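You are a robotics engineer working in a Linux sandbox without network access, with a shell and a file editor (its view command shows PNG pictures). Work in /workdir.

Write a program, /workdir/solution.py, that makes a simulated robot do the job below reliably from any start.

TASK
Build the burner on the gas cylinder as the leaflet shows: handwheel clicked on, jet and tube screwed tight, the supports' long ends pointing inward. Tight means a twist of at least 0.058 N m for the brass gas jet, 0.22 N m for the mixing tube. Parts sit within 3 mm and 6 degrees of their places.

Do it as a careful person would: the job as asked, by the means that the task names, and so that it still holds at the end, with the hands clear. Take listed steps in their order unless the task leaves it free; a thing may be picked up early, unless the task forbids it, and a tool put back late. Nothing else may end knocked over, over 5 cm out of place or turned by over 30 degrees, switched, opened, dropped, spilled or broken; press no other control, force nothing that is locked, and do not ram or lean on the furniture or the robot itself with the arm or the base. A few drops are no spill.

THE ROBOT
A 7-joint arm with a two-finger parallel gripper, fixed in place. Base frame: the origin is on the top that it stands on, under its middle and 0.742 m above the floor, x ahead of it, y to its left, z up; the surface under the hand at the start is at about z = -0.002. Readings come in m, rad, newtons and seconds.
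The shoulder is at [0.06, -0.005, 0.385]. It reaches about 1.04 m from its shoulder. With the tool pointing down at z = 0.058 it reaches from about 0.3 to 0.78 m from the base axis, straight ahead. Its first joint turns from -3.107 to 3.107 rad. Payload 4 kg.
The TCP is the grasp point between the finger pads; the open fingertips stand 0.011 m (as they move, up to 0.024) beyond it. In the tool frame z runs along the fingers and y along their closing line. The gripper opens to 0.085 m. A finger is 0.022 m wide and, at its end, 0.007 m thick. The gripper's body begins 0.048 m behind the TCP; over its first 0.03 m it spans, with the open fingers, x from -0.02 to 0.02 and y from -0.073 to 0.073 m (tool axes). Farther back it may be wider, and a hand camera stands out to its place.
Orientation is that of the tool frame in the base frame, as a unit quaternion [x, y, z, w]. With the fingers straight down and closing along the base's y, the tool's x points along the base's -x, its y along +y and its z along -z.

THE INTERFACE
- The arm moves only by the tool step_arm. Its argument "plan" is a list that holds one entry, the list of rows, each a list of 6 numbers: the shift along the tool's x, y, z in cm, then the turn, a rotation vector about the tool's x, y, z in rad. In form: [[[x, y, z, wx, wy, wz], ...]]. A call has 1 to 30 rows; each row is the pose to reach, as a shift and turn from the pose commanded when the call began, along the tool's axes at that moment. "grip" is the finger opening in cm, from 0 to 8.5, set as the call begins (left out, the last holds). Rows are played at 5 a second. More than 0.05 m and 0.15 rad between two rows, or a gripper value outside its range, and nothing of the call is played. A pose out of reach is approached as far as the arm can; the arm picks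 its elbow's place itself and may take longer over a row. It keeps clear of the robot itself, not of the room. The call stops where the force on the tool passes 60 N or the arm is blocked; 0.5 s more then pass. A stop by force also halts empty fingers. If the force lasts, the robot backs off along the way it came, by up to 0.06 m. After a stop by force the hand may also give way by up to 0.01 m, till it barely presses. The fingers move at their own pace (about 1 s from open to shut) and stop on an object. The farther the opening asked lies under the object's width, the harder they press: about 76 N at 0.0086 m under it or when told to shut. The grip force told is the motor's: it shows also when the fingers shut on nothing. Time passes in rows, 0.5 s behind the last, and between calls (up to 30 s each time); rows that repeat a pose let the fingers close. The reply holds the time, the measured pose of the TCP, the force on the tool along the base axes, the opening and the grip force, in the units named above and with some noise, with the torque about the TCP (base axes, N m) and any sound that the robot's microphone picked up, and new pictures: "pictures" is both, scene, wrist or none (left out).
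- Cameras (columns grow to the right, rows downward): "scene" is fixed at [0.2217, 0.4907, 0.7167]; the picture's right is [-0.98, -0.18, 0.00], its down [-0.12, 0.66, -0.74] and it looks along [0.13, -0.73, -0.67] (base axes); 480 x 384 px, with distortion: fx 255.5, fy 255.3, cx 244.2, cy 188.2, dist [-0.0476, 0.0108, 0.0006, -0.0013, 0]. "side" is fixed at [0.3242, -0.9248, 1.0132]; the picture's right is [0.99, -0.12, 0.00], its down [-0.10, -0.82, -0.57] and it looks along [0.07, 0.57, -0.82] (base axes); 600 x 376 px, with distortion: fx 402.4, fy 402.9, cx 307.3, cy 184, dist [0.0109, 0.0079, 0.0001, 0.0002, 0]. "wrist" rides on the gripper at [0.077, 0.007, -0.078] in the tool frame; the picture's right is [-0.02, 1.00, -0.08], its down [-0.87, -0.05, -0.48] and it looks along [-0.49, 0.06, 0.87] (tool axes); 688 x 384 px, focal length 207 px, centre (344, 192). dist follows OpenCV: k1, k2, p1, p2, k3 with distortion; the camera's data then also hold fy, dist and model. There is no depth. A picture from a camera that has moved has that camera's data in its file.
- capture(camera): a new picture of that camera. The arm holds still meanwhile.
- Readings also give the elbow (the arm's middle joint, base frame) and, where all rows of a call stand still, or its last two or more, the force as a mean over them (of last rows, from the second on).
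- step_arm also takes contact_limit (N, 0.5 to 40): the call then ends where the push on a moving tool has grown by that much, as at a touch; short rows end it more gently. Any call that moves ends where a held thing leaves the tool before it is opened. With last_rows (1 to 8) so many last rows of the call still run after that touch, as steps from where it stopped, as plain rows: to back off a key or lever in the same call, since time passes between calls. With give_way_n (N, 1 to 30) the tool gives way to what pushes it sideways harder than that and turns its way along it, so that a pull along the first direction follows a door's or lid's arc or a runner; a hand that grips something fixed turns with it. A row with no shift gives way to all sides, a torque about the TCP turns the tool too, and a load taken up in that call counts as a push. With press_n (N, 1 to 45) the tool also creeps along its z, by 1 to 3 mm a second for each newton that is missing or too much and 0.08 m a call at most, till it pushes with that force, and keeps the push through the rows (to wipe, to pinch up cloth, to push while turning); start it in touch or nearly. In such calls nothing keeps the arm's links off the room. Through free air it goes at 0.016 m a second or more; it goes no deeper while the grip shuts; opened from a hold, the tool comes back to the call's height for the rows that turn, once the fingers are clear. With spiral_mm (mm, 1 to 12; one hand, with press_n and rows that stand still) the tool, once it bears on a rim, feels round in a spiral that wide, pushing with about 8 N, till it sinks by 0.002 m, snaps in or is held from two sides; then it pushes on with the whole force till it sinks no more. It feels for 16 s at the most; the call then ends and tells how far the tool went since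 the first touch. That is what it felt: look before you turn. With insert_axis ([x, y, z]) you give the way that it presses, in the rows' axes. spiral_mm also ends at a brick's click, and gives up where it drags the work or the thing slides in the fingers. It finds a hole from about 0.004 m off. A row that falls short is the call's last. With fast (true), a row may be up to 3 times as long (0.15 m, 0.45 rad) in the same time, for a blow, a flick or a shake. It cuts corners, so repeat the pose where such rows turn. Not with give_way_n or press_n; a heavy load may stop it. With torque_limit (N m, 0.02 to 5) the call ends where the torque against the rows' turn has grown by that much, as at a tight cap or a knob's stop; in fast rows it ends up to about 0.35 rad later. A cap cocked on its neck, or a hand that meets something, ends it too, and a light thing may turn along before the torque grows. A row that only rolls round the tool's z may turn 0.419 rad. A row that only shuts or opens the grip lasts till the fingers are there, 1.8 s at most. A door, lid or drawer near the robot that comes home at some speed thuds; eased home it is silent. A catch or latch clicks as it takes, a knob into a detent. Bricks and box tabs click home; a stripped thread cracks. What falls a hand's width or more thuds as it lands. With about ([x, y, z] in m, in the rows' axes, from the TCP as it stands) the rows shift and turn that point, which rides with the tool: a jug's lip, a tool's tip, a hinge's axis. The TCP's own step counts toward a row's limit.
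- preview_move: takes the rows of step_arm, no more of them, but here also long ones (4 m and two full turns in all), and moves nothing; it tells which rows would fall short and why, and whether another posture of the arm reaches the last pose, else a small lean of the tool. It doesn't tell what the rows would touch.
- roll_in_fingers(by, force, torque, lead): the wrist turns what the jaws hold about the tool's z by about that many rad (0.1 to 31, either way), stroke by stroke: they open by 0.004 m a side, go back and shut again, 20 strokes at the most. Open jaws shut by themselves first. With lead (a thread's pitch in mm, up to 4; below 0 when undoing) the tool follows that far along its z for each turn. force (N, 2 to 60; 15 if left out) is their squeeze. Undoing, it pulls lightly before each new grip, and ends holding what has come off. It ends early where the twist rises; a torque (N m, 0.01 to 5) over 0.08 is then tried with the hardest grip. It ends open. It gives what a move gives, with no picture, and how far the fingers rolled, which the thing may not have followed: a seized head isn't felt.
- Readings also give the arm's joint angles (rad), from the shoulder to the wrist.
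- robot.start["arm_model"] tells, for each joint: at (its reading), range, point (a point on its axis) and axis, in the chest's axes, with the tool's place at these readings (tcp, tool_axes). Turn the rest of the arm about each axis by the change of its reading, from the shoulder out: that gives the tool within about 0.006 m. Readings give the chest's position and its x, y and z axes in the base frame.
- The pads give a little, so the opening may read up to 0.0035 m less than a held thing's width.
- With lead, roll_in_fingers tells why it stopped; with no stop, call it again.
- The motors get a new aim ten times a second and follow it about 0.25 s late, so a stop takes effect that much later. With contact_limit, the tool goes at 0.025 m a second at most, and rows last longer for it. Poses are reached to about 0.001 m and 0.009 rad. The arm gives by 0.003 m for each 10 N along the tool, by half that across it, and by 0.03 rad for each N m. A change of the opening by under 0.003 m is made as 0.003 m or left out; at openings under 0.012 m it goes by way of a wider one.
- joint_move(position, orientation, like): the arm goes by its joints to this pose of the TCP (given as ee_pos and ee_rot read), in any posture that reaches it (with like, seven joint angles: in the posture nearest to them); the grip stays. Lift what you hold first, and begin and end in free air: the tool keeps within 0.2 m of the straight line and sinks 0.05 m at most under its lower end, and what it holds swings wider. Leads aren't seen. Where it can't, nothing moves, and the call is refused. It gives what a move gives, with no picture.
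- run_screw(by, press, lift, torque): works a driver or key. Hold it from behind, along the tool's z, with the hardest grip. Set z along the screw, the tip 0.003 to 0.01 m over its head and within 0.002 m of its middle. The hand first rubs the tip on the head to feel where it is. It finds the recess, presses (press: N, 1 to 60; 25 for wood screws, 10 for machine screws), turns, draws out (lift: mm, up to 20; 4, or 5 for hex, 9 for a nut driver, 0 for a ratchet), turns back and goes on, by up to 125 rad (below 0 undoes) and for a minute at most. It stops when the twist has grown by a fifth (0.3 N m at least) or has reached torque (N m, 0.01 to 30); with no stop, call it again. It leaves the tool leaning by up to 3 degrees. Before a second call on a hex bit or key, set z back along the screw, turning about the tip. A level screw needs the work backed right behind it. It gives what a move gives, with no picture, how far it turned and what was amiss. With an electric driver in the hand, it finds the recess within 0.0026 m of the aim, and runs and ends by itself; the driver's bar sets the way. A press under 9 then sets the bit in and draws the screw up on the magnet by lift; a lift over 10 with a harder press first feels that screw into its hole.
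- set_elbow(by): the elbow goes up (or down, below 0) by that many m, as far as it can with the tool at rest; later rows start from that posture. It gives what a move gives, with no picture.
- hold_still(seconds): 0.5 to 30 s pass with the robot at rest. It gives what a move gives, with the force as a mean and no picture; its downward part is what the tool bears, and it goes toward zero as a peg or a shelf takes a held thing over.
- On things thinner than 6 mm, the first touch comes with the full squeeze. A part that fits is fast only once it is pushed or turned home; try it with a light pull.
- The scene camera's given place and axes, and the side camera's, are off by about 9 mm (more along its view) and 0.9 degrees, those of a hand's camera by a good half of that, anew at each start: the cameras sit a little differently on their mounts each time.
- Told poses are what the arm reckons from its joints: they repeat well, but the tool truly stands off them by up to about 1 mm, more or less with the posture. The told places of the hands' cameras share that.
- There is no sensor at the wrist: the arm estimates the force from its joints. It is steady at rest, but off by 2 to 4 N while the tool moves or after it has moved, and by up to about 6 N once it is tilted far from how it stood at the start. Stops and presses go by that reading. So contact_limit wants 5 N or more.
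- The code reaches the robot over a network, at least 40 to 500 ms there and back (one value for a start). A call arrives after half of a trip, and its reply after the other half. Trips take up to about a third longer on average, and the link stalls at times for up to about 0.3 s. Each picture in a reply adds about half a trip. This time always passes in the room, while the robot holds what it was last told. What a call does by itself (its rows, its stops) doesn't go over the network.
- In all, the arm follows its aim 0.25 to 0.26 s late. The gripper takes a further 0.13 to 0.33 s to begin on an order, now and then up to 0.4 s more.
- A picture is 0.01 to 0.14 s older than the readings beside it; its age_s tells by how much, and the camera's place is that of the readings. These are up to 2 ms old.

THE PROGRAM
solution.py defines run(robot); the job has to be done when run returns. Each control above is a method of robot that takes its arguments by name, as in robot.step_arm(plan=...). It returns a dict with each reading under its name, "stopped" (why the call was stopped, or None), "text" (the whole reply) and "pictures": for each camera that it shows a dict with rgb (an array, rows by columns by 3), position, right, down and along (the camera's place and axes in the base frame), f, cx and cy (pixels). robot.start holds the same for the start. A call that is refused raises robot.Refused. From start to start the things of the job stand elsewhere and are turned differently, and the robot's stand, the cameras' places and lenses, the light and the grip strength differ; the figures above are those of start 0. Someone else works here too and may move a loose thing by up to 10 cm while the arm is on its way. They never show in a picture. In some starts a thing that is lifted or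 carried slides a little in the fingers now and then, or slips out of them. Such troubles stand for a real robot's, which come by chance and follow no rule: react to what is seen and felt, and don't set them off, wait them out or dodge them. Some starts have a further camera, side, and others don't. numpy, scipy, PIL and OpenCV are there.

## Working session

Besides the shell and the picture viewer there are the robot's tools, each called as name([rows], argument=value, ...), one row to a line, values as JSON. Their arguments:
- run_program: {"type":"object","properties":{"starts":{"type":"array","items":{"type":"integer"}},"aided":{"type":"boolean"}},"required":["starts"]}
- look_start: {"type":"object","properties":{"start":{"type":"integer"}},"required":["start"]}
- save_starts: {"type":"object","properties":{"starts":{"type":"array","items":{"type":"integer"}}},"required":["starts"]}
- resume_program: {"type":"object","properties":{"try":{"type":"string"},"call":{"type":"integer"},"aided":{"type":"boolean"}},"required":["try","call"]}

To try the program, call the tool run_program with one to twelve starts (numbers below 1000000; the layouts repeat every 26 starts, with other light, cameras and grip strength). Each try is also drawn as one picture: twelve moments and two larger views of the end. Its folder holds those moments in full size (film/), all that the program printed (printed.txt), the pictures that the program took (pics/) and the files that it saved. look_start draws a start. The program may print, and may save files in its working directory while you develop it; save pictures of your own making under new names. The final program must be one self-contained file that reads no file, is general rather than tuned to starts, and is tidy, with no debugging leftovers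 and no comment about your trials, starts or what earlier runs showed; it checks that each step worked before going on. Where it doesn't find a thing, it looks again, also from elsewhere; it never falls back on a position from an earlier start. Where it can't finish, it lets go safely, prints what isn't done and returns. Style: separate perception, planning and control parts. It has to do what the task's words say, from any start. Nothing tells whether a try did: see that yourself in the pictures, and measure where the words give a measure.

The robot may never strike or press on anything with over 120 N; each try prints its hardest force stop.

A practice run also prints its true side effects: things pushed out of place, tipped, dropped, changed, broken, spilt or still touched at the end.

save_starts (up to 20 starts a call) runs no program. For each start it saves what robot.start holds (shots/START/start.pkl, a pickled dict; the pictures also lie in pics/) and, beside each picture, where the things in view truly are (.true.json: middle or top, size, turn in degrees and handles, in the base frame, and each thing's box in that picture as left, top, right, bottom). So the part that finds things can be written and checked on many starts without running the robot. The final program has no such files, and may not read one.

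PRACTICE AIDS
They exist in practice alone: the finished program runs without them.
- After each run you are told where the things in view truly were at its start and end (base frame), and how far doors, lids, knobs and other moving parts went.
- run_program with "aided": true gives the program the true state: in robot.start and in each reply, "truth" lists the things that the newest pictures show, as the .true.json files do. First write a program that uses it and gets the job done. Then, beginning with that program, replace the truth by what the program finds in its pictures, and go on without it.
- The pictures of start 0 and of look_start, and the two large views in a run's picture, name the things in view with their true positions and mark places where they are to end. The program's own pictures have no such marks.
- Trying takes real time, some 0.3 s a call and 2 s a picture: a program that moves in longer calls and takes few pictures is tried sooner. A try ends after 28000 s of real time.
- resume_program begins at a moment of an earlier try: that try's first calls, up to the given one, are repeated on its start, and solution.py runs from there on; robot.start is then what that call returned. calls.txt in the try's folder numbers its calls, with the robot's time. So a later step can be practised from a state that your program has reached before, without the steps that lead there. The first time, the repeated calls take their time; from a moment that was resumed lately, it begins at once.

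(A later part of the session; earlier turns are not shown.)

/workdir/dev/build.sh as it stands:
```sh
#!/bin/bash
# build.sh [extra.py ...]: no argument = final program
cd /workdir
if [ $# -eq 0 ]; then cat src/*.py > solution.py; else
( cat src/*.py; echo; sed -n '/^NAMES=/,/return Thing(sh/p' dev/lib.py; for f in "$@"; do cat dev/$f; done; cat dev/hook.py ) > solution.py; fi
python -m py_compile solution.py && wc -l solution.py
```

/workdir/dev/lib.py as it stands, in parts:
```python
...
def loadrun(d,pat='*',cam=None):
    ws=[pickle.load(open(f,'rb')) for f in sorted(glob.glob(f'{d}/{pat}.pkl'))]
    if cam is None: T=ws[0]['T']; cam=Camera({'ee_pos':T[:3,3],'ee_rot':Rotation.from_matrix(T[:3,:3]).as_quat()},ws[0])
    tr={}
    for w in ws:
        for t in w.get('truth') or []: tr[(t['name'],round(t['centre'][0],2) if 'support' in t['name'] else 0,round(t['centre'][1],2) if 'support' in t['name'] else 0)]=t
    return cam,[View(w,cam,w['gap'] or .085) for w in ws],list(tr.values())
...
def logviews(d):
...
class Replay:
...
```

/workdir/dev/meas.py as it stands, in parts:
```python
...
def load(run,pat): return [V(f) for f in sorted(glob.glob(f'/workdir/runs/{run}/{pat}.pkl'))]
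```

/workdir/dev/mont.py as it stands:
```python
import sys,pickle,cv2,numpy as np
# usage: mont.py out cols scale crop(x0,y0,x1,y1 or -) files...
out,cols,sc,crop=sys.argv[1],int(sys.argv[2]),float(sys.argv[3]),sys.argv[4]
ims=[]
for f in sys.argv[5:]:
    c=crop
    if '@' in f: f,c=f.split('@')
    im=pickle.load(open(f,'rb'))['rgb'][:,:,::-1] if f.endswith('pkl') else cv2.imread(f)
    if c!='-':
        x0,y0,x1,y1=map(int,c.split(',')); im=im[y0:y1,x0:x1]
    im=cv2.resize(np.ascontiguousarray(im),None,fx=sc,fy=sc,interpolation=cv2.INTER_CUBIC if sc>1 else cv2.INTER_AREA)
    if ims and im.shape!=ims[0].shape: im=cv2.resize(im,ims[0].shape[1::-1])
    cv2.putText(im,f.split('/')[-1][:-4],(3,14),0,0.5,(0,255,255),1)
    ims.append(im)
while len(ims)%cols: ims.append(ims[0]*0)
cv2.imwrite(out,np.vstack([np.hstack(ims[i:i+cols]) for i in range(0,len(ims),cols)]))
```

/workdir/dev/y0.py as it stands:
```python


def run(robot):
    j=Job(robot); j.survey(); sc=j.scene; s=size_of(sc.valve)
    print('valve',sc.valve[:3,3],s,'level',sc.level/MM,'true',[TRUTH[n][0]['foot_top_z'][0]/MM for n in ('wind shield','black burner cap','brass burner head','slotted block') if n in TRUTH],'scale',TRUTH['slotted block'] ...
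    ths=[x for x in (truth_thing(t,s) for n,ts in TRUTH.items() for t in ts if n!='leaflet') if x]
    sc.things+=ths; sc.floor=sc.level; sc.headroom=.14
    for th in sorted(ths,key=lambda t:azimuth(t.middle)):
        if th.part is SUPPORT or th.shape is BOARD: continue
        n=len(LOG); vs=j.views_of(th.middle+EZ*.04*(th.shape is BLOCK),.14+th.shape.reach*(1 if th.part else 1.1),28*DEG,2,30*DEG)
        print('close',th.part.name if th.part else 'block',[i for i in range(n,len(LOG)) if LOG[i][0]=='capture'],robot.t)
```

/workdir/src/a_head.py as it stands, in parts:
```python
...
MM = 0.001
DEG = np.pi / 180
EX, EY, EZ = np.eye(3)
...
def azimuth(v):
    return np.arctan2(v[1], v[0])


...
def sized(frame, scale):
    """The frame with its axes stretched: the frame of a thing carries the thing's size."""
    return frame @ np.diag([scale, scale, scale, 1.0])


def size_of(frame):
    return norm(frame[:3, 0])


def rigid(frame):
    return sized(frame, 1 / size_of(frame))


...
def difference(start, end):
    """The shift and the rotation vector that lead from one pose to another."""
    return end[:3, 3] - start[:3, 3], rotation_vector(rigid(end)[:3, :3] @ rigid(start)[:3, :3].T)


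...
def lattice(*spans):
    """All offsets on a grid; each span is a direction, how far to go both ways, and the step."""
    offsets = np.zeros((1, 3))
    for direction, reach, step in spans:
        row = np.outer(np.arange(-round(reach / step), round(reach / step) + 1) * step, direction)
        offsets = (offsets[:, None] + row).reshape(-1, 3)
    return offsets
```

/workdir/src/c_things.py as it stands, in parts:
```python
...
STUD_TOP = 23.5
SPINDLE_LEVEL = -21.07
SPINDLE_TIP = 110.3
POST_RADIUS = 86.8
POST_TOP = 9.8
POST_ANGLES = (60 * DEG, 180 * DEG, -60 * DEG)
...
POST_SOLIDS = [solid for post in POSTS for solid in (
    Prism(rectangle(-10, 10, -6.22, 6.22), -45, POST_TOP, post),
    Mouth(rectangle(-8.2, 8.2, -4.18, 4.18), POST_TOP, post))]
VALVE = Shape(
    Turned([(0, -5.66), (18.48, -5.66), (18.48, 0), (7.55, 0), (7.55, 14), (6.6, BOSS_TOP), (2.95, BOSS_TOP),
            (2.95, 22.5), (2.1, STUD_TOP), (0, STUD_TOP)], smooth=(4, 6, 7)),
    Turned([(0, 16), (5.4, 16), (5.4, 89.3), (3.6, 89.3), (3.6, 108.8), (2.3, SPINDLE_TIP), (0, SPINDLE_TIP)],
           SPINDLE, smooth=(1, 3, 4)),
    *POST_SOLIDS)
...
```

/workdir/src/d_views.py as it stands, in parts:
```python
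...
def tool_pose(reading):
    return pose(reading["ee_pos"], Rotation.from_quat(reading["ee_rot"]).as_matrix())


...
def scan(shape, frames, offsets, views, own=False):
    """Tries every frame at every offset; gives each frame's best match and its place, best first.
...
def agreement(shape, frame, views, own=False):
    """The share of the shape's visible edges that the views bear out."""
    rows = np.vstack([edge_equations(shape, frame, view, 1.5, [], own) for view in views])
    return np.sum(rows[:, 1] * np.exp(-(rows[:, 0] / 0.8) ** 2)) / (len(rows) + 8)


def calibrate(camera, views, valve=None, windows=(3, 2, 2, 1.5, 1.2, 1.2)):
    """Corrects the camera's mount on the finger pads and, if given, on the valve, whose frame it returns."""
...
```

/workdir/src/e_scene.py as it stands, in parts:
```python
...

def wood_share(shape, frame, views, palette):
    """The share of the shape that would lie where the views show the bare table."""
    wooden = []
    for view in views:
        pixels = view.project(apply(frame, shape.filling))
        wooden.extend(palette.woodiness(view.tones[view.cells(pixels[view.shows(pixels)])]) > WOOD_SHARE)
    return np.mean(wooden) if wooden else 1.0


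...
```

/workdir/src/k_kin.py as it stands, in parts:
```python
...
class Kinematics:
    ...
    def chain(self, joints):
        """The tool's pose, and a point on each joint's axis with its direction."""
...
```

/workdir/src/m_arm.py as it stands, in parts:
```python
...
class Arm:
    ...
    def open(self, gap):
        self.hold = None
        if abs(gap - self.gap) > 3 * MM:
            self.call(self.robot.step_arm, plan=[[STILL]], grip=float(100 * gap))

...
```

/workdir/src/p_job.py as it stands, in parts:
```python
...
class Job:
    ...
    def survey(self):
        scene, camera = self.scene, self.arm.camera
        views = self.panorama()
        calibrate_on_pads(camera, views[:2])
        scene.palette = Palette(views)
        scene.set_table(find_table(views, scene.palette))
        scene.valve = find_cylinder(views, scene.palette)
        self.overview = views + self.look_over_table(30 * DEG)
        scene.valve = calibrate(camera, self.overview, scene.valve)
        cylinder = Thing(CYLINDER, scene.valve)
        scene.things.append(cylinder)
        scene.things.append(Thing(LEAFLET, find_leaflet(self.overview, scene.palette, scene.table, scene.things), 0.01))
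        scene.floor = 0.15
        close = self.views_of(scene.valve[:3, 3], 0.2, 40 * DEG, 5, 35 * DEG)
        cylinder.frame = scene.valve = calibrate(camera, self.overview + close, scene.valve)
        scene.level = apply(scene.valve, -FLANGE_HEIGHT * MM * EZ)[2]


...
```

View /workdir/dev/v.png

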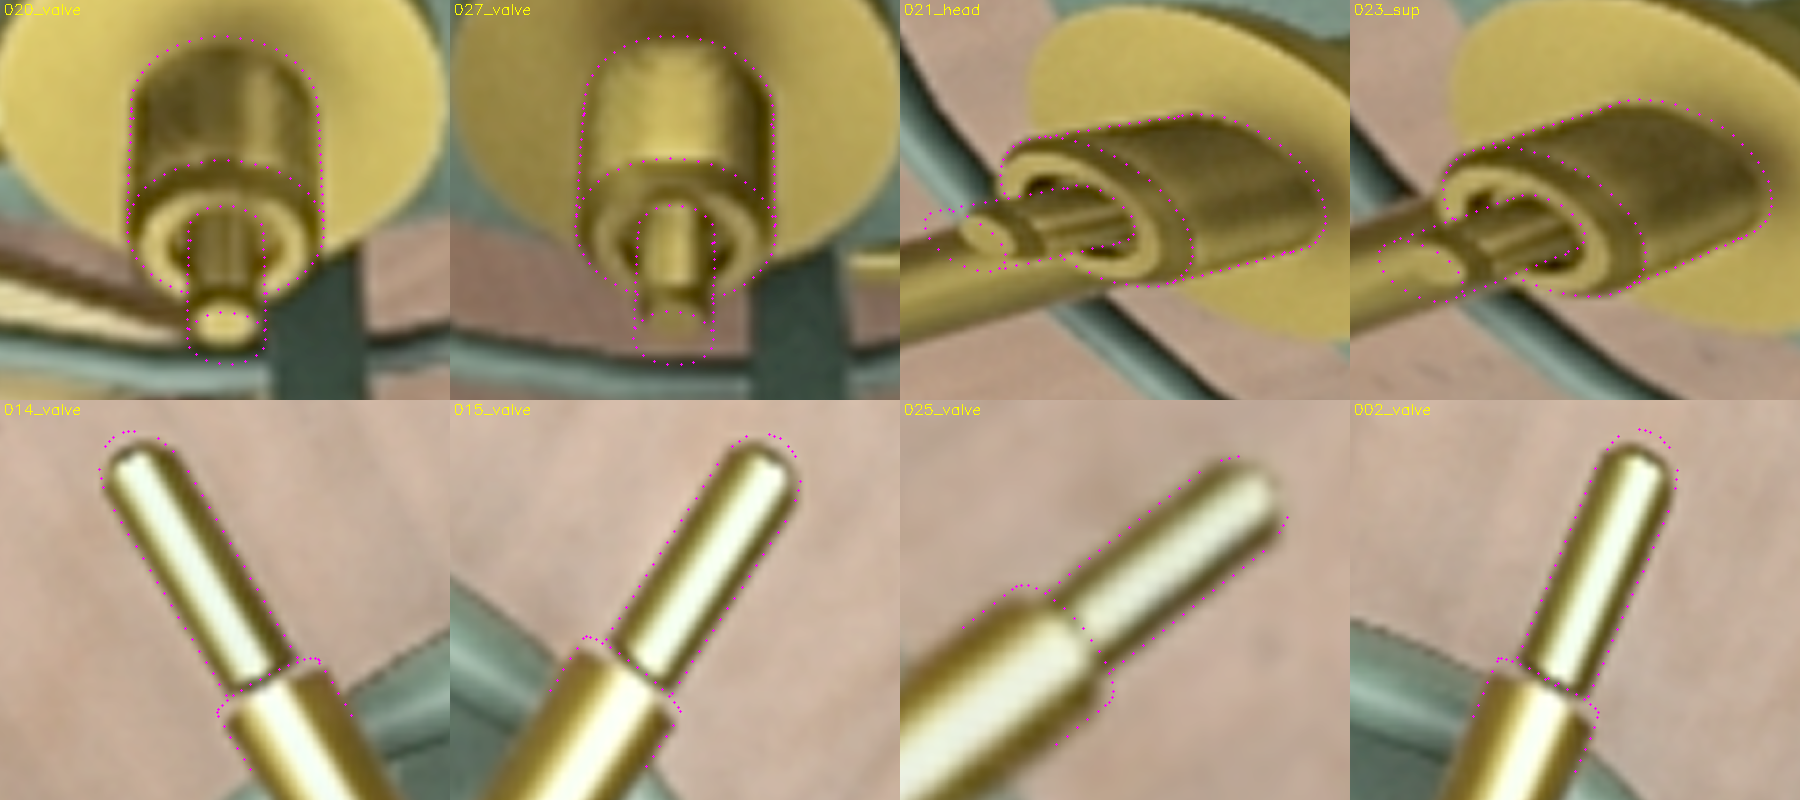

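```bash
cd /workdir && python - <<'EOF'
p='/workdir/src/c_things.py'
s=open(p).read()
s=s.replace("SPINDLE_LEVEL = -21.07","SPINDLE_LEVEL = -21.0").replace("SPINDLE_TIP = 110.3","SPINDLE_TIP = 109.8").replace("POST_RADIUS = 86.8","POST_RADIUS = 85.0").replace("POST_TOP = 9.8","POST_TOP = 9.7")
s=s.replace("-6.22, 6.22","-6.15, 6.15").replace("-8.2, 8.2, -4.18","-8, 8, -4.18").replace("(5.4, 89.3), (3.6, 89.3), (3.6, 108.8)","(5.4, 88.8), (3.7, 88.8), (3.7, 108.2)")
open(p,'w').write(s)
p='/workdir/src/e_scene.py'
s=open(p).read()
s=s.replace('''def wood_share(''','''def measure_valve(camera, views, valve):
    """The valve's frame from views all round it, which also correct the camera's mount."""
    offsets = lattice((EX, 12 * MM, 2 * MM), (EY, 12 * MM, 2 * MM), (EZ, 27 * MM, 3 * MM))
    sizes = [sized(rigid(valve), scale) for scale in np.arange(0.93, 1.08, 0.02)]
    results = []
    for _, frame in scan(VALVE, sizes, offsets, views)[2::-1]:
        frame = calibrate(camera, views, frame)
        results.append((agreement(VALVE, frame, views), frame, camera.mount))
    _, valve, camera.mount = max(results, key=first)
    return valve


def wood_share(''')
open(p,'w').write(s)
p='/workdir/src/p_job.py'
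s=open(p).read()
s=s.replace("scene.valve = calibrate(camera, self.overview, scene.valve)","scene.valve = measure_valve(camera, self.overview, scene.valve)")
open(p,'w').write(s)
EOF
cd dev; cat > t12.py <<'EOF'
from lib import *
for d in sorted(glob.glob('../runs/00[78]_start*')):
    cam,vs,tr=loadrun(d); cam.mount,val,lf,tab=pickle.load(open('/tmp/sc%s.pk'%d[-2:],'rb')); t=time.time(); m0=cam.mount; val=measure_valve(cam,vs,val); s=size_of(val)
    pickle.dump((cam.mount,val,lf,tab),open('/tmp/sd%s.pk'%d[-2:],'wb'))
    lv=np.mean([t['foot_top_z'][0] for t in tr if t['name'] in('wind shield','black burner cap','brass burner head','slotted block')])
    print(d[-2:],'level err %.1f'%((val[2,3]-.184*s-lv)/MM),'scale err %.3f'%(s-[t['size'][1]/.1635 for t in tr if 'block' in t['name']][0]),'ag %.2f'%agreement(VALVE,val,vs),'t %.1f'%(time.time()-t),np.r_[difference(m0,cam.mount)]*1000)
EOF
./build.sh y0.py; python t12.py
```

```text
1398 solution.py
27 level err 0.5 scale err -0.008 ag 0.51 t 5.3 [ 0.252  0.335  0.33   1.009 -4.228  2.506]
28 level err 0.7 scale err -0.005 ag 0.63 t 5.2 [ 0.343 -0.253  0.297 -0.761 -3.731 -1.626]
29 level err -0.4 scale err -0.001 ag 0.77 t 4.9 [ 0.329 -0.198  0.516 -0.327 -5.254 -1.779]
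30 level err -0.0 scale err -0.005 ag 0.63 t 5.2 [ 0.245  0.473  0.114  2.009 -2.007  3.115]
31 level err 0.5 scale err -0.008 ag 0.75 t 5.4 [  0.889   0.393   0.875   2.117 -11.026   2.178]
32 level err 1.9 scale err -0.009 ag 0.71 t 5.0 [-0.052 -0.247 -0.087 -2.684  0.936 -0.411]
33 level err 0.5 scale err -0.008 ag 0.75 t 5.1 [ 0.464 -0.403  0.589 -3.129 -8.005 -1.706]
34 level err 0.1 scale err -0.008 ag 0.62 t 5.3 [ 0.013 -0.23  -0.049 -0.67   0.278 -1.369]
35 level err 0.6 scale err -0.005 ag 0.73 t 5.1 [ 0.518 -1.118  0.432 -5.781 -6.951 -6.74 ]
36 level err -0.4 scale err -0.004 ag 0.61 t 5.0 [-0.539  0.059 -0.445 -2.724  8.85   2.567]
37 level err -0.8 scale err -0.007 ag 0.75 t 5.8 [ 0.554 -0.071  0.619  0.25  -7.841 -0.378]
38 level err 0.1 scale err -0.004 ag 0.70 t 5.2 [-0.047 -0.868  0.081 -3.105  0.346 -6.514]
39 level err 0.2 scale err -0.009 ag 0.73 t 5.2 [ 0.25   0.454  0.279  3.592 -4.201  2.222]
40 level err 1.3 scale err -0.007 ag 0.56 t 5.6 [ 0.541 -0.095  0.437 -1.57  -7.389 -0.276]
41 level err -0.5 scale err -0.005 ag 0.77 t 5.5 [ 0.124  0.723  0.185  3.294 -1.909  4.89 ]
42 level err 1.0 scale err -0.008 ag 0.71 t 6.1 [ 0.395 -0.04   0.536 -0.217 -6.519 -0.21 ]
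43 level err 0.1 scale err -0.002 ag 0.55 t 5.7 [ 0.499 -0.249  0.558 -1.165 -6.799 -1.518]
44 level err 0.5 scale err -0.010 ag 0.70 t 5.2 [ 0.219 -0.025  0.348 -0.385 -4.074  0.006]
45 level err 1.7 scale err -0.009 ag 0.64 t 4.5 [ 0.393 -0.372  0.401 -3.317 -5.055 -0.98 ]
46 level err 0.8 scale err -0.006 ag 0.66 t 5.1 [-0.078 -0.16  -0.097 -0.493  1.406 -1.229]
47 level err 0.3 scale err -0.002 ag 0.75 t 4.4 [ 0.506 -0.229  0.582 -0.451 -7.236 -1.865]
48 level err 0.6 scale err -0.006 ag 0.64 t 4.3 [ 0.25   0.136  0.134  0.273 -2.169  1.249]
49 level err 0.4 scale err -0.007 ag 0.71 t 5.2 [-0.365  0.007 -0.613 -0.123  6.534  0.322]
50 level err 1.1 scale err -0.006 ag 0.69 t 5.1 [ 0.155 -0.14   0.16  -2.399 -2.89   0.4  ]
```

run_program(starts=[56,57,58,59,60,61,62,63,64,65,66,67], aided=true)

```text
start 56: the program ran to its end; ended at 126 s after 66 calls; force stops 0; side effects: none; picture: runs/018_start56/film.png
truly, at the start (base frame, m): wind shield middle [0.652, 0.013, 0.007], turned -122.0 degrees; brass burner head middle [0.486, -0.259, 0.008], turned -165.0 degrees; black burner cap middle [0.903, -0.166, 0.003], turned -14.0 degrees; pan support middle [0.288, -0.008, 0.059], turned -35.0 degrees; pan support middle [0.32, 0.038, 0.059], turned -35.0 degrees; pan support middle [0.352, 0.084, 0.059], turned -35.0 degrees; red handwheel middle [0.446, -0.391, 0.022], turned 117.0 degrees; brass gas jet middle [0.406, -0.408, 0.002], turned -2.0 degrees; mixing tube middle [0.283, -0.2, 0.008], turned -34.0 degrees; slotted block middle [0.328, 0.033, 0.014], turned -35.0 degrees; leaflet middle [0.355, 0.254, 0.123], turned -30.0 degrees
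truly, at the end (base frame, m): wind shield middle [0.652, 0.013, 0.007], turned -122.0 degrees; brass burner head middle [0.486, -0.259, 0.008], turned -165.0 degrees; black burner cap middle [0.99, -0.122, 0.003], turned -13.0 degrees; pan support middle [0.288, -0.008, 0.059], turned -35.0 degrees; pan support middle [0.32, 0.038, 0.059], turned -35.0 degrees; pan support middle [0.352, 0.084, 0.059], turned -35.0 degrees; red handwheel middle [0.446, -0.391, 0.022], turned 117.0 degrees; brass gas jet middle [0.406, -0.408, 0.002], turned -2.0 degrees; mixing tube middle [0.283, -0.2, 0.008], turned -34.0 degrees; slotted block middle [0.328, 0.033, 0.014], turned -35.0 degrees; leaflet middle [0.355, 0.254, 0.123], turned -30.0 degrees; parts board middle [0.437, -0.341, 0.007], turned -66.0 degrees
valve [ 0.446 -0.119  0.173] 0.9675991556236202 level -5.171815518096756 true [-5.0, -5.0, -5.0, -5.0] scale 0.9695121951219512 t 63.3 32
close gas jet [33, 35] 72.7
close handwheel [37, 39] 77.2
close mixing tube [42, 44] 85.6
close burner head [47, 50] 98.7
close burner cap [54, 56] 110.7
close wind shield [59, 61] 117.8
close block [64, 66] 126.1
calls 67 sim 126.1 cpu 23

start 57: the program ran to its end; ended at 151 s after 61 calls; force stops 0; side effects: none; picture: runs/018_start57/film.png
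truly, at the start (base frame, m): wind shield middle [0.674, -0.575, 0.007], turned 135.0 degrees; brass burner head middle [0.389, -0.639, 0.008], turned -44.0 degrees; black burner cap middle [0.655, -0.332, 0.002], turned -42.0 degrees; pan support middle [0.219, -0.17, 0.062], turned -61.0 degrees; pan support middle [0.271, -0.141, 0.062], turned -61.0 degrees; pan support middle [0.323, -0.112, 0.062], turned -61.0 degrees; red handwheel middle [0.584, -0.509, 0.022], turned 129.0 degrees; brass gas jet middle [0.744, -0.463, 0.001], turned 46.0 degrees; mixing tube middle [0.564, -0.307, 0.008], turned -103.0 degrees; leaflet middle [0.465, 0.018, 0.131], turned -58.0 degrees
truly, at the end (base frame, m): wind shield middle [0.674, -0.575, 0.007], turned 135.0 degrees; brass burner head middle [0.389, -0.639, 0.008], turned -44.0 degrees; black burner cap middle [0.655, -0.332, 0.002], turned -42.0 degrees; pan support middle [0.219, -0.17, 0.062], turned -61.0 degrees; pan support middle [0.271, -0.141, 0.062], turned -61.0 degrees; pan support middle [0.323, -0.112, 0.062], turned -61.0 degrees; red handwheel middle [0.584, -0.509, 0.022], turned 129.0 degrees; brass gas jet middle [0.772, -0.55, 0.001], turned 43.0 degrees; mixing tube middle [0.564, -0.307, 0.008], turned -103.0 degrees; parts board middle [0.55, -0.467, 0.007], turned -51.0 degrees; leaflet middle [0.465, 0.018, 0.131], turned -58.0 degrees; slotted block middle [0.276, -0.15, 0.014], turned -61.0 degrees
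valve [ 0.432 -0.337  0.183] 1.0245889267103943 level -5.702580370834598 true [-6.0, -6.0, -6.0, -6.0] scale 1.0304878048780488 t 74.3 32
close burner head [33, 35] 83.2
close handwheel [37, 39] 90.5
close wind shield [41, 43] 101.5
close gas jet [45, 47] 112.6
close mixing tube [49, 51] 126.5
close block [54, 56] 137.1
close burner cap [59, 61] 150.7
calls 62 sim 150.7 cpu 23

start 58: the program ran to its end; ended at 116 s after 61 calls; force stops 0; side effects: none; picture: runs/018_start58/film.png
truly, at the start (base frame, m): wind shield middle [0.431, 0.55, 0.005], turned -42.0 degrees; brass burner head middle [0.782, 0.312, 0.006], turned 169.0 degrees; black burner cap middle [0.497, -0.047, 0.0], turned 104.0 degrees; pan support middle [0.188, 0.141, 0.056], turned -10.0 degrees; pan support middle [0.198, 0.196, 0.056], turned -10.0 degrees; pan support middle [0.207, 0.251, 0.056], turned -10.0 degrees; red handwheel middle [0.636, 0.27, 0.019], turned 179.0 degrees; brass gas jet middle [0.671, 0.015, -0.001], turned 150.0 degrees; mixing tube middle [0.802, 0.418, 0.005], turned 170.0 degrees; leaflet middle [0.099, 0.49, 0.135], turned -1.0 degrees
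truly, at the end (base frame, m): wind shield middle [0.431, 0.55, 0.005], turned -42.0 degrees; brass burner head middle [0.782, 0.312, 0.006], turned 169.0 degrees; black burner cap middle [0.497, -0.047, 0.0], turned 104.0 degrees; pan support middle [0.188, 0.141, 0.056], turned -10.0 degrees; pan support middle [0.198, 0.196, 0.056], turned -10.0 degrees; pan support middle [0.207, 0.251, 0.056], turned -10.0 degrees; red handwheel middle [0.636, 0.27, 0.019], turned 179.0 degrees; brass gas jet middle [0.671, 0.015, -0.001], turned 150.0 degrees; mixing tube middle [0.802, 0.418, 0.005], turned 170.0 degrees; parts board middle [0.586, 0.271, 0.005], turned -1.0 degrees; leaflet middle [0.099, 0.49, 0.135], turned -1.0 degrees; slotted block middle [0.207, 0.194, 0.011], turned -10.0 degrees
valve [0.381 0.278 0.17 ] 0.9649578974076537 level -7.324595876798123 true [-8.0, -8.0, -8.0, -8.0] scale 0.9695121951219512 t 61.3 31
close burner cap [32, 34] 67.2
close gas jet [36, 38] 71.6
close burner head [41, 43] 80.3
close handwheel [45, 47] 84.8
close mixing tube [49, 51] 93.5
close block [54, 56] 102.6
close wind shield [59, 61] 116.2
calls 62 sim 116.2 cpu 21

start 59: the program ran to its end; ended at 154 s after 68 calls; force stops 0; side effects: none; picture: runs/018_start59/film.png
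truly, at the start (base frame, m): wind shield middle [0.225, -0.251, 0.004], turned 101.0 degrees; brass burner head middle [0.387, -0.309, 0.005], turned -60.0 degrees; black burner cap middle [0.315, -0.014, 0.0], turned -80.0 degrees; pan support middle [0.505, -0.708, 0.056], turned 56.0 degrees; pan support middle [0.458, -0.677, 0.056], turned 56.0 degrees; pan support middle [0.412, -0.646, 0.056], turned 56.0 degrees; red handwheel middle [0.407, -0.105, 0.018], turned -50.0 degrees; brass gas jet middle [0.52, -0.257, -0.001], turned 135.0 degrees; mixing tube middle [0.489, -0.379, 0.005], turned 55.0 degrees
truly, at the end (base frame, m): wind shield middle [0.225, -0.251, 0.004], turned 101.0 degrees; brass burner head middle [0.387, -0.309, 0.005], turned -60.0 degrees; black burner cap middle [0.315, -0.014, 0.0], turned -80.0 degrees; pan support middle [0.505, -0.708, 0.056], turned 56.0 degrees; pan support middle [0.458, -0.677, 0.056], turned 56.0 degrees; pan support middle [0.412, -0.646, 0.056], turned 56.0 degrees; red handwheel middle [0.407, -0.105, 0.018], turned -50.0 degrees; brass gas jet middle [0.52, -0.257, -0.001], turned 135.0 degrees; mixing tube middle [0.489, -0.379, 0.005], turned 55.0 degrees; parts board middle [0.44, -0.141, 0.004], turned 130.0 degrees
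valve [ 0.336 -0.427  0.169] 0.9598202749921246 level -7.716738555874819 true [-8.0, -8.0, -8.0, -8.0] scale 0.9634146341463414 t 66.8 32
close block [33, 35] 77.9
close wind shield [38, 40] 86.9
  #41 t93 joint_move stops so far: 1 | stopped: the arm was blocked (hand on something outside); the commanded pose is now the measured one [2.9, 1.7, -4.0]
  #42 t95 hold_still stops so far: 1 [3.0, 3.0, -1.7]
  #43 t103 joint_move stops so far: 1 [1.4, 0.8, -1.4]
  #45 t106 joint_move stops so far: 1 [0.3, -0.3, -1.4]
  #46 t114 joint_move stops so far: 1 [0.5, -1.5, -0.9]
  #47 t116 joint_move stops so far: 1 [0.7, -0.2, -0.8]
close burner head [44, 48] 116.3
  #49 t119 joint_move stops so far: 1 [-0.3, -0.7, 0.3]
  #50 t121 joint_move stops so far: 1 [0.1, 1.2, -0.2]
  #51 t122 joint_move stops so far: 1 [0.7, -0.6, -0.3]
  #53 t126 joint_move stops so far: 1 [0.3, 1.3, -1.4]
  #54 t134 joint_move stops so far: 1 [-0.3, -0.9, -1.3]
  #55 t138 joint_move stops so far: 1 [0.8, -0.5, 1.5]
close mixing tube [52, 56] 137.9
  #57 t140 joint_move stops so far: 1 [0.1, -0.4, 1.0]
  #59 t143 joint_move stops so far: 1 [0.9, 1.9, -1.8]
close gas jet [58, 60] 143.0
  #61 t146 joint_move stops so far: 1 [1.3, -0.3, -0.7]
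  #63 t149 joint_move stops so far: 1 [0.8, 0.9, -1.7]
close handwheel [62, 64] 149.1
  #65 t151 joint_move stops so far: 1 [1.4, -1.4, 1.8]
  #67 t154 joint_move stops so far: 1 [0.9, 0.4, 0.1]
close burner cap [66, 68] 154.2
calls 69 sim 154.2 cpu 23

start 60: the program ran to its end; ended at 166 s after 67 calls; force stops 0; side effects: none; picture: runs/018_start60/film.png
truly, at the start (base frame, m): wind shield middle [0.537, 0.114, 0.012], turned -148.0 degrees; brass burner head middle [0.196, -0.262, 0.013], turned 11.0 degrees; black burner cap middle [0.505, -0.211, 0.007], turned -82.0 degrees; pan support middle [0.149, 0.393, 0.066], turned -85.0 degrees; pan support middle [0.208, 0.398, 0.066], turned -85.0 degrees; pan support middle [0.267, 0.404, 0.067], turned -85.0 degrees; red handwheel middle [0.242, -0.161, 0.027], turned -65.0 degrees; brass gas jet middle [0.161, -0.002, 0.006], turned -34.0 degrees; mixing tube middle [0.327, -0.06, 0.013], turned 151.0 degrees
truly, at the end (base frame, m): wind shield middle [0.537, 0.114, 0.012], turned -148.0 degrees; brass burner head middle [0.196, -0.262, 0.013], turned 11.0 degrees; black burner cap middle [0.505, -0.211, 0.007], turned -82.0 degrees; pan support middle [0.149, 0.393, 0.066], turned -85.0 degrees; pan support middle [0.208, 0.398, 0.066], turned -85.0 degrees; pan support middle [0.267, 0.404, 0.067], turned -85.0 degrees; red handwheel middle [0.242, -0.161, 0.027], turned -65.0 degrees; brass gas jet middle [0.161, -0.002, 0.006], turned -34.0 degrees; mixing tube middle [0.327, -0.06, 0.013], turned 151.0 degrees; slotted block middle [0.209, 0.388, 0.019], turned -85.0 degrees; leaflet middle [0.513, 0.509, 0.128], turned -92.0 degrees
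valve [0.319 0.148 0.188] 1.0271854730571959 level -1.4452929257026126 true [-1.0, -1.0, -1.0, -1.0] scale 1.0304878048780488 t 74.8 32
close burner head [34, 38] 101.8
close handwheel [40, 45] 117.5
close burner cap [48, 50] 124.7
close mixing tube [53, 55] 135.5
close gas jet [57] 144.6
close wind shield [60, 62] 155.9
close block [65, 67] 165.5
calls 68 sim 165.5 cpu 24

start 61: the program ran to its end; ended at 128 s after 60 calls; force stops 0; side effects: none; picture: runs/018_start61/film.png
truly, at the start (base frame, m): wind shield middle [0.31, 0.06, 0.009], turned 163.0 degrees; brass burner head middle [0.373, 0.216, 0.01], turned -61.0 degrees; black burner cap middle [0.109, 0.267, 0.004], turned 99.0 degrees; pan support middle [0.597, -0.355, 0.063], turned 105.0 degrees; pan support middle [0.54, -0.37, 0.063], turned 105.0 degrees; pan support middle [0.484, -0.385, 0.063], turned 105.0 degrees; red handwheel middle [0.563, 0.186, 0.024], turned -115.0 degrees; brass gas jet middle [0.483, -0.048, 0.003], turned -179.0 degrees; mixing tube middle [0.235, 0.285, 0.01], turned 1.0 degrees; slotted block middle [0.538, -0.36, 0.016], turned 105.0 degrees
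truly, at the end (base frame, m): wind shield middle [0.31, 0.06, 0.009], turned 163.0 degrees; brass burner head middle [0.373, 0.216, 0.01], turned -61.0 degrees; black burner cap middle [0.109, 0.267, 0.004], turned 99.0 degrees; pan support middle [0.597, -0.355, 0.063], turned 105.0 degrees; pan support middle [0.54, -0.37, 0.063], turned 105.0 degrees; pan support middle [0.484, -0.385, 0.063], turned 105.0 degrees; red handwheel middle [0.563, 0.186, 0.024], turned -115.0 degrees; brass gas jet middle [0.483, -0.048, 0.003], turned -179.0 degrees; mixing tube middle [0.235, 0.285, 0.01], turned 1.0 degrees
valve [ 0.376 -0.121  0.181] 1.0061669144006167 level -3.7880873038539375 true [-4.0, -4.0, -4.0, -4.0] scale 1.0060975609756098 t 66.9 32
close block [33, 35] 77.0
close gas jet [38] 82.7
close wind shield [41, 43] 94.2
close handwheel [45, 47] 100.2
close burner head [49, 51] 108.4
close mixing tube [53, 55] 113.3
close burner cap [57, 60] 127.7
calls 61 sim 127.7 cpu 26

start 62: the program ran to its end; ended at 143 s after 64 calls; force stops 0; side effects: none; picture: runs/018_start62/film.png
truly, at the start (base frame, m): wind shield middle [0.46, -0.379, 0.01], turned -165.0 degrees; brass burner head middle [0.56, -0.586, 0.011], turned -69.0 degrees; black burner cap middle [0.298, -0.514, 0.006], turned -20.0 degrees; pan support middle [0.289, -0.085, 0.062], turned -78.0 degrees; pan support middle [0.344, -0.073, 0.062], turned -78.0 degrees; pan support middle [0.4, -0.073, 0.062], turned 93.0 degrees; red handwheel middle [0.127, -0.56, 0.025], turned 84.0 degrees; brass gas jet middle [0.154, -0.408, 0.005], turned 77.0 degrees; mixing tube middle [0.31, -0.627, 0.011], turned 158.0 degrees; parts board middle [0.133, -0.51, 0.01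], turned -100.0 degrees
truly, at the end (base frame, m): wind shield middle [0.46, -0.379, 0.01], turned -165.0 degrees; brass burner head middle [0.56, -0.586, 0.011], turned -69.0 degrees; black burner cap middle [0.298, -0.514, 0.006], turned -20.0 degrees; pan support middle [0.289, -0.085, 0.062], turned -78.0 degrees; pan support middle [0.344, -0.073, 0.062], turned -78.0 degrees; pan support middle [0.4, -0.073, 0.062], turned 93.0 degrees; red handwheel middle [0.127, -0.56, 0.025], turned 84.0 degrees; brass gas jet middle [0.154, -0.408, 0.005], turned 77.0 degrees; mixing tube middle [0.31, -0.627, 0.011], turned 158.0 degrees; slotted block middle [0.346, -0.082, 0.017], turned -78.0 degrees; leaflet middle [0.581, 0.016, 0.122], turned -81.0 degrees
valve [ 0.293 -0.372  0.176] 0.9644640052831754 level -1.0866212207644999 true [-2.0, -2.0, -2.0, -2.0] scale 0.9695121951219512 t 66.2 32
close handwheel [33, 35] 73.2
close gas jet [38, 40] 93.8
close mixing tube [43, 45] 106.8
close burner cap [47, 49] 117.8
close burner head [52, 54] 127.2
close wind shield [57, 59] 135.0
close block [62, 64] 142.7
calls 65 sim 142.7 cpu 25

start 63: the program ran to its end; ended at 128 s after 65 calls; force stops 0; side effects: none; picture: runs/018_start63/film.png
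truly, at the start (base frame, m): wind shield middle [0.667, -0.097, 0.007], turned -8.0 degrees; brass burner head middle [0.408, -0.317, 0.008], turned 74.0 degrees; black burner cap middle [0.857, -0.34, 0.003], turned -169.0 degrees; pan support middle [0.378, 0.039, 0.059], turned -31.0 degrees; pan support middle [0.407, 0.087, 0.059], turned -31.0 degrees; pan support middle [0.437, 0.135, 0.059], turned -31.0 degrees; red handwheel middle [0.653, -0.393, 0.021], turned -53.0 degrees; brass gas jet middle [0.541, -0.4, 0.001], turned -79.0 degrees; mixing tube middle [0.361, -0.153, 0.008], turned -6.0 degrees
truly, at the end (base frame, m): wind shield middle [0.667, -0.097, 0.007], turned -8.0 degrees; brass burner head middle [0.392, -0.246, 0.008], turned 75.0 degrees; black burner cap middle [0.857, -0.34, 0.003], turned -169.0 degrees; pan support middle [0.378, 0.039, 0.059], turned -31.0 degrees; pan support middle [0.407, 0.087, 0.059], turned -31.0 degrees; pan support middle [0.437, 0.135, 0.059], turned -31.0 degrees; red handwheel middle [0.653, -0.393, 0.021], turned -53.0 degrees; brass gas jet middle [0.541, -0.4, 0.001], turned -79.0 degrees; mixing tube middle [0.361, -0.153, 0.008], turned -6.0 degrees; slotted block middle [0.416, 0.082, 0.013], turned -31.0 degrees; leaflet middle [0.515, 0.302, 0.13], turned -44.0 degrees
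valve [ 0.484 -0.111  0.174] 0.9787129597305632 level -6.408204839841669 true [-5.0, -5.0, -5.0, -5.0] scale 0.9817073170731707 t 64.3 31
close burner head [33, 35] 73.4
close gas jet [37, 39] 78.6
close handwheel [41, 43] 83.5
close mixing tube [46, 50] 102.1
close burner cap [53, 55] 115.1
close wind shield [58, 60] 121.7
close block [63, 65] 127.6
calls 66 sim 127.6 cpu 21

start 64: the program ran to its end; ended at 136 s after 65 calls; force stops 0; side effects: none; picture: runs/018_start64/film.png
truly, at the start (base frame, m): wind shield middle [0.574, 0.419, 0.011], turned 13.0 degrees; brass burner head middle [0.933, 0.173, 0.012], turned -144.0 degrees; black burner cap middle [0.897, 0.059, 0.007], turned -127.0 degrees; pan support middle [0.294, 0.017, 0.062], turned 23.0 degrees; pan support middle [0.273, 0.068, 0.062], turned 23.0 degrees; pan support middle [0.251, 0.119, 0.062], turned 23.0 degrees; red handwheel middle [0.709, -0.001, 0.025], turned 153.0 degrees; brass gas jet middle [0.84, 0.279, 0.005], turned 151.0 degrees; mixing tube middle [0.638, 0.042, 0.023], turned 137.0 degrees
truly, at the end (base frame, m): wind shield middle [0.574, 0.419, 0.011], turned 13.0 degrees; brass burner head middle [1.0, 0.198, 0.012], turned -144.0 degrees; black burner cap middle [0.897, 0.059, 0.007], turned -127.0 degrees; pan support middle [0.294, 0.017, 0.062], turned 23.0 degrees; pan support middle [0.273, 0.068, 0.062], turned 23.0 degrees; pan support middle [0.251, 0.119, 0.062], turned 23.0 degrees; red handwheel middle [0.709, -0.001, 0.025], turned 153.0 degrees; brass gas jet middle [0.84, 0.279, 0.005], turned 151.0 degrees; mixing tube middle [0.638, 0.042, 0.023], turned 137.0 degrees; parts board middle [0.664, 0.021, 0.011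], turned -27.0 degrees; leaflet middle [0.178, 0.5, 0.136], turned -6.0 degrees
valve [0.505 0.188 0.174] 0.9558975315672675 level -1.9866741781449926 true [-1.0, -1.0, -1.0, -1.0] scale 0.9573170731707317 t 64.1 32
close handwheel [34, 36] 75.5
close burner cap [38, 40] 86.5
close mixing tube [43, 45] 93.8
close burner head [48, 50] 102.0
close block [53, 55] 111.7
close gas jet [58, 60] 128.0
close wind shield [63, 65] 136.1
calls 66 sim 136.1 cpu 19

start 65: the program ran to its end; ended at 148 s after 66 calls; force stops 0; side effects: none; picture: runs/018_start65/film.png
truly, at the start (base frame, m): wind shield middle [0.291, 0.738, 0.01], turned -94.0 degrees; brass burner head middle [0.269, 0.591, 0.011], turned -135.0 degrees; black burner cap middle [0.516, 0.706, 0.005], turned 153.0 degrees; pan support middle [0.312, 0.133, 0.065], turned 53.0 degrees; pan support middle [0.263, 0.169, 0.065], turned 53.0 degrees; pan support middle [0.215, 0.205, 0.065], turned 53.0 degrees; red handwheel middle [0.536, 0.474, 0.025], turned -137.0 degrees; brass gas jet middle [0.105, 0.464, 0.004], turned -134.0 degrees; mixing tube middle [0.407, 0.33, 0.011], turned 1.0 degrees
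truly, at the end (base frame, m): wind shield middle [0.291, 0.738, 0.01], turned -94.0 degrees; brass burner head middle [0.269, 0.591, 0.011], turned -135.0 degrees; black burner cap middle [0.516, 0.706, 0.005], turned 153.0 degrees; pan support middle [0.312, 0.133, 0.065], turned 53.0 degrees; pan support middle [0.263, 0.169, 0.065], turned 53.0 degrees; pan support middle [0.215, 0.205, 0.065], turned 53.0 degrees; red handwheel middle [0.536, 0.474, 0.025], turned -137.0 degrees; brass gas jet middle [0.105, 0.464, 0.004], turned -134.0 degrees; mixing tube middle [0.407, 0.33, 0.011], turned 1.0 degrees; leaflet middle [-0.21, 0.291, 0.138], turned 61.0 degrees; slotted block middle [0.27, 0.177, 0.017], turned 53.0 degrees; parts board middle [0.487, 0.448, 0.01], turned 41.0 degrees
  #13 REFUSED joint_move it found no way there; nothing moved
  #14 REFUSED joint_move it found no way there; nothing moved
  #16 REFUSED joint_move it found no way there; nothing moved
valve [0.272 0.418 0.187] 1.032724829267919 level -3.436142989903468 true [-3.0, -3.0, -3.0, -3.0] scale 1.0365853658536586 t 76.8 37
close block [38, 40] 82.3
close mixing tube [42, 44] 97.5
close handwheel [46, 48] 104.4
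close burner cap [50, 52] 114.2
close burner head [55, 57] 128.0
close wind shield [59, 61] 134.7
close gas jet [64, 66] 147.5
calls 67 sim 147.5 cpu 23

start 66: the program ran to its end; ended at 146 s after 64 calls; force stops 0; side effects: none; picture: runs/018_start66/film.png
truly, at the start (base frame, m): wind shield middle [0.405, 0.426, 0.008], turned 78.0 degrees; brass burner head middle [0.639, 0.359, 0.009], turned 21.0 degrees; black burner cap middle [0.478, 0.175, 0.003], turned -20.0 degrees; pan support middle [0.04, 0.252, 0.062], turned -15.0 degrees; pan support middle [0.055, 0.309, 0.062], turned -15.0 degrees; pan support middle [0.071, 0.366, 0.062], turned -15.0 degrees; red handwheel middle [0.445, 0.014, 0.023], turned 147.0 degrees; brass gas jet middle [0.303, 0.35, 0.002], turned 121.0 degrees; mixing tube middle [0.545, 0.013, 0.009], turned -29.0 degrees
truly, at the end (base frame, m): wind shield middle [0.405, 0.426, 0.008], turned 78.0 degrees; brass burner head middle [0.639, 0.359, 0.009], turned 21.0 degrees; black burner cap middle [0.478, 0.175, 0.003], turned -20.0 degrees; pan support middle [0.04, 0.252, 0.062], turned -15.0 degrees; pan support middle [0.055, 0.309, 0.062], turned -15.0 degrees; pan support middle [0.071, 0.366, 0.062], turned -15.0 degrees; red handwheel middle [0.445, 0.014, 0.023], turned 147.0 degrees; brass gas jet middle [0.303, 0.35, 0.002], turned 121.0 degrees; mixing tube middle [0.545, 0.013, 0.009], turned -29.0 degrees; slotted block middle [0.065, 0.306, 0.015], turned -15.0 degrees; leaflet middle [0.016, 0.577, 0.133], turned -20.0 degrees
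valve [0.303 0.237 0.182] 1.0181359351642998 level -5.524359535914098 true [-5.0, -5.0, -5.0, -5.0] scale 1.0182926829268293 t 73.5 31
close mixing tube [33, 35] 82.4
close handwheel [37, 40] 92.7
close burner cap [42, 45] 104.9
close burner head [47, 49] 114.0
close wind shield [51, 53] 122.9
close gas jet [55] 130.6
  #56 REFUSED joint_move it found no way there; nothing moved
  #58 REFUSED joint_move it found no way there; nothing moved
  #60 REFUSED joint_move it found no way there; nothing moved
close block [62, 64] 145.2
calls 65 sim 145.2 cpu 25

start 67: the program ran to its end; ended at 130 s after 60 calls; force stops 0; side effects: none; picture: runs/018_start67/film.png
truly, at the start (base frame, m): wind shield middle [0.701, -0.172, 0.004], turned -66.0 degrees; brass burner head middle [0.82, -0.539, 0.005], turned 121.0 degrees; black burner cap middle [0.796, -0.251, 0.0], turned 143.0 degrees; pan support middle [0.378, -0.033, 0.057], turned -68.0 degrees; pan support middle [0.431, -0.011, 0.057], turned -68.0 degrees; pan support middle [0.484, 0.01, 0.057], turned -68.0 degrees; red handwheel middle [0.554, -0.481, 0.018], turned 140.0 degrees; brass gas jet middle [0.721, -0.501, -0.002], turned 40.0 degrees; mixing tube middle [0.671, -0.354, 0.005], turned 9.0 degrees
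truly, at the end (base frame, m): wind shield middle [0.701, -0.172, 0.004], turned -66.0 degrees; brass burner head middle [0.82, -0.539, 0.005], turned 121.0 degrees; black burner cap middle [0.796, -0.251, 0.0], turned 143.0 degrees; pan support middle [0.378, -0.033, 0.057], turned -68.0 degrees; pan support middle [0.431, -0.011, 0.057], turned -68.0 degrees; pan support middle [0.484, 0.01, 0.057], turned -68.0 degrees; red handwheel middle [0.554, -0.481, 0.018], turned 140.0 degrees; brass gas jet middle [0.721, -0.501, -0.002], turned 40.0 degrees; mixing tube middle [0.671, -0.354, 0.005], turned 9.0 degrees; slotted block middle [0.435, -0.021, 0.011], turned -68.0 degrees; leaflet middle [0.509, 0.291, 0.125], turned -45.0 degrees
valve [ 0.544 -0.215  0.174] 0.9868694767436218 level -7.9299357071209995 true [-8.0, -8.0, -8.0, -8.0] scale 0.9878048780487805 t 67.2 31
close handwheel [32, 34] 75.6
close gas jet [36, 38] 86.2
close burner head [40, 42] 93.9
close mixing tube [45, 47] 104.5
close burner cap [49, 51] 111.8
close wind shield [53, 55] 117.6
close block [58, 60] 129.2
calls 61 sim 129.2 cpu 20
```

```bash
cd /workdir/dev && cat > t13.py <<'EOF'
from lib import *
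d=sys.argv[1]; r=Replay(d); j=Job(r); j.survey(); sc=j.scene; cam,V,T=logviews(d)
print(sc.table, sc.things[2].frame[:3,3],azimuth(sc.things[2].frame[:,0])/DEG,T.get('leaflet'))
kin=j.planner.kinematics
for i in map(int,sys.argv[2:]):
    n,k,o=r.L[i]; p=[x[2] for x in r.L[:i] if isinstance(x[2],dict) and 'joint angles' in x[2]][-1]
    print(i,'from',np.array(p['joint angles']),p['ee_pos'],'to',np.array(k['like']),np.array(k['position']),'elbow',kin.chain(np.array(k['like']))[1][3])
    if isinstance(o,dict): print('   got',np.array(o['joint angles']),o['ee_pos'],o['elbow'],kin.chain(np.array(o['joint angles']))[1][5],tool_pose(o)[:3,:3].T)
EOF
python t13.py 018_start59 41; python t13.py 018_start65 13 14 15 16; python t13.py 018_start66 56 57 58 59 60 61; python mont.py 2>&1 | tail -1; ls ../runs/018_start59/film | head -3
```

```text
[[-0.149  0.189]
 [-0.093 -1.083]
 [ 0.787 -1.044]
 [ 0.731  0.227]] [ 0.068 -0.663 -0.003] 72.34929361714973 [{'name': 'leaflet', 'centre': [0.066, -0.663, 0.123], 'size': [0.413, 0.189, 0.261], 'yaw': 72.0, 'tilt': 0, 'foot_top_z': [-0.008, 0.253]}]
41 from [-0.815  0.761 -0.03   1.976  0.25   0.703  1.627] [0.2606, -0.2637, 0.1063] to [-0.493  0.678  0.     2.08  -2.252 -0.358  0.18 ] [ 0.397 -0.276  0.127] elbow [ 0.29  -0.13   0.712]
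   got [-0.775  0.77   0.01   2.054 -0.757  0.243  1.068] [0.4029, -0.2709, 0.0858] [0.2651, -0.2091, 0.6867] [ 0.338 -0.275  0.388] [[ 0.884 -0.431  0.183]
 [-0.419 -0.902 -0.102]
 [ 0.209  0.014 -0.978]]
[[-0.485  0.166]
 [ 0.237 -0.356]
 [ 0.993  0.691]
 [ 0.271  1.212]] [-0.189  0.305  0.001] 60.79347749810576 [{'name': 'leaflet', 'centre': [-0.21, 0.291, 0.138], 'size': [0.448, 0.205, 0.283], 'yaw': 61.0, 'tilt': 0, 'foot_top_z': [-0.003, 0.28]}]
13 from [ 1.503  0.508  0.     1.316  0.     1.318 -2.025] [0.0939, 0.5077, 0.3639] to [ 1.524  0.316  0.     1.651  0.014  1.488 -2.052] [0.078 0.325 0.369] elbow [0.071 0.13  0.785]
14 from [ 1.503  0.508  0.     1.316  0.     1.318 -2.025] [0.0939, 0.5077, 0.3639] to [ 1.514  0.412  0.     1.483  0.007  1.403 -2.038] [0.085 0.417 0.364] elbow [0.075 0.168 0.77 ]
15 from [ 1.503  0.508  0.     1.316  0.     1.318 -2.025] [0.0939, 0.5077, 0.3639] to [ 1.508  0.46   0.     1.4    0.004  1.361 -2.032] [0.089 0.463 0.364] elbow [0.077 0.186 0.762]
   got [ 1.506  0.461 -0.003  1.401  0.005  1.36  -2.032] [0.0886, 0.4627, 0.363] [0.0769, 0.1861, 0.7619] [0.089 0.487 0.671] [[ 0.867 -0.497  0.039]
 [-0.499 -0.864  0.07 ]
 [-0.001 -0.08  -0.997]]
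16 from [ 1.506  0.461 -0.003  1.401  0.005  1.36  -2.032] [0.0886, 0.4627, 0.363] to [ 1.514  0.412  0.     1.483  0.007  1.403 -2.038] [0.085 0.417 0.364] elbow [0.075 0.168 0.77 ]
[[-0.408 -0.05 ]
 [ 0.852 -0.302]
 [ 1.025  0.567]
 [-0.234  0.819]] [ 0.016  0.575 -0.001] -19.554788688072257 [{'name': 'leaflet', 'centre': [0.016, 0.577, 0.133], 'size': [0.436, 0.2, 0.275], 'yaw': -20.0, 'tilt': 0, 'foot_top_z': [-0.005, 0.27]}]
56 from [ 0.93   1.349 -0.066  0.841  0.051  1.583  2.688] [0.3382, 0.3967, 0.0467] to [1.262 0.15  0.    1.35  0.021 1.327 2.12 ] [0.208 0.449 0.529] elbow [0.084 0.058 0.801]
57 from [ 0.93   1.349 -0.066  0.841  0.051  1.583  2.688] [0.3382, 0.3967, 0.0467] to [ 1.096  0.749 -0.033  1.095  0.036  1.455  2.404] [0.302 0.483 0.302] elbow [0.196 0.253 0.693]
   got [ 1.065  0.754 -0.101  1.093  0.08   1.457  2.372] [0.3017, 0.4832, 0.3024] [0.204, 0.2489, 0.6919] [0.319 0.529 0.608] [[-0.922 -0.372  0.108]
 [-0.383  0.917 -0.115]
 [-0.056 -0.147 -0.987]]
58 from [ 1.065  0.754 -0.101  1.093  0.08   1.457  2.372] [0.3017, 0.4832, 0.3024] to [1.262 0.15  0.    1.35  0.021 1.327 2.12 ] [0.208 0.449 0.529] elbow [0.084 0.058 0.801]
59 from [ 1.065  0.754 -0.101  1.093  0.08   1.457  2.372] [0.3017, 0.4832, 0.3024] to [ 1.164  0.452 -0.051  1.222  0.051  1.392  2.246] [0.258 0.481 0.423] elbow [0.137 0.167 0.764]
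   got [ 1.136  0.454 -0.099  1.22   0.077  1.395  2.231] [0.2574, 0.4803, 0.423] [0.142, 0.1649, 0.7631] [0.241 0.462 0.732] [[-0.946 -0.316 -0.071]
 [-0.319  0.947  0.041]
 [ 0.055  0.062 -0.997]]
60 from [ 1.136  0.454 -0.099  1.22   0.077  1.395  2.231] [0.2574, 0.4803, 0.423] to [1.262 0.15  0.    1.35  0.021 1.327 2.12 ] [0.208 0.449 0.529] elbow [0.084 0.058 0.801]
61 from [ 1.136  0.454 -0.099  1.22   0.077  1.395  2.231] [0.2574, 0.4803, 0.423] to [ 1.602  0.603  0.     1.792 -0.011  1.061  2.07 ] [0.044 0.356 0.206] elbow [0.058 0.239 0.732]
   got [ 1.593  0.606 -0.016  1.789 -0.002  1.063  2.054] [0.044, 0.3563, 0.2061] [0.0598, 0.2388, 0.7311] [0.044 0.453 0.5  ] [[-0.868 -0.473  0.152]
 [-0.497  0.825 -0.27 ]
 [ 0.003 -0.31  -0.951]]
IndexError: list index out of range
00_0s.png
01_15s.png
02_21s.png
```

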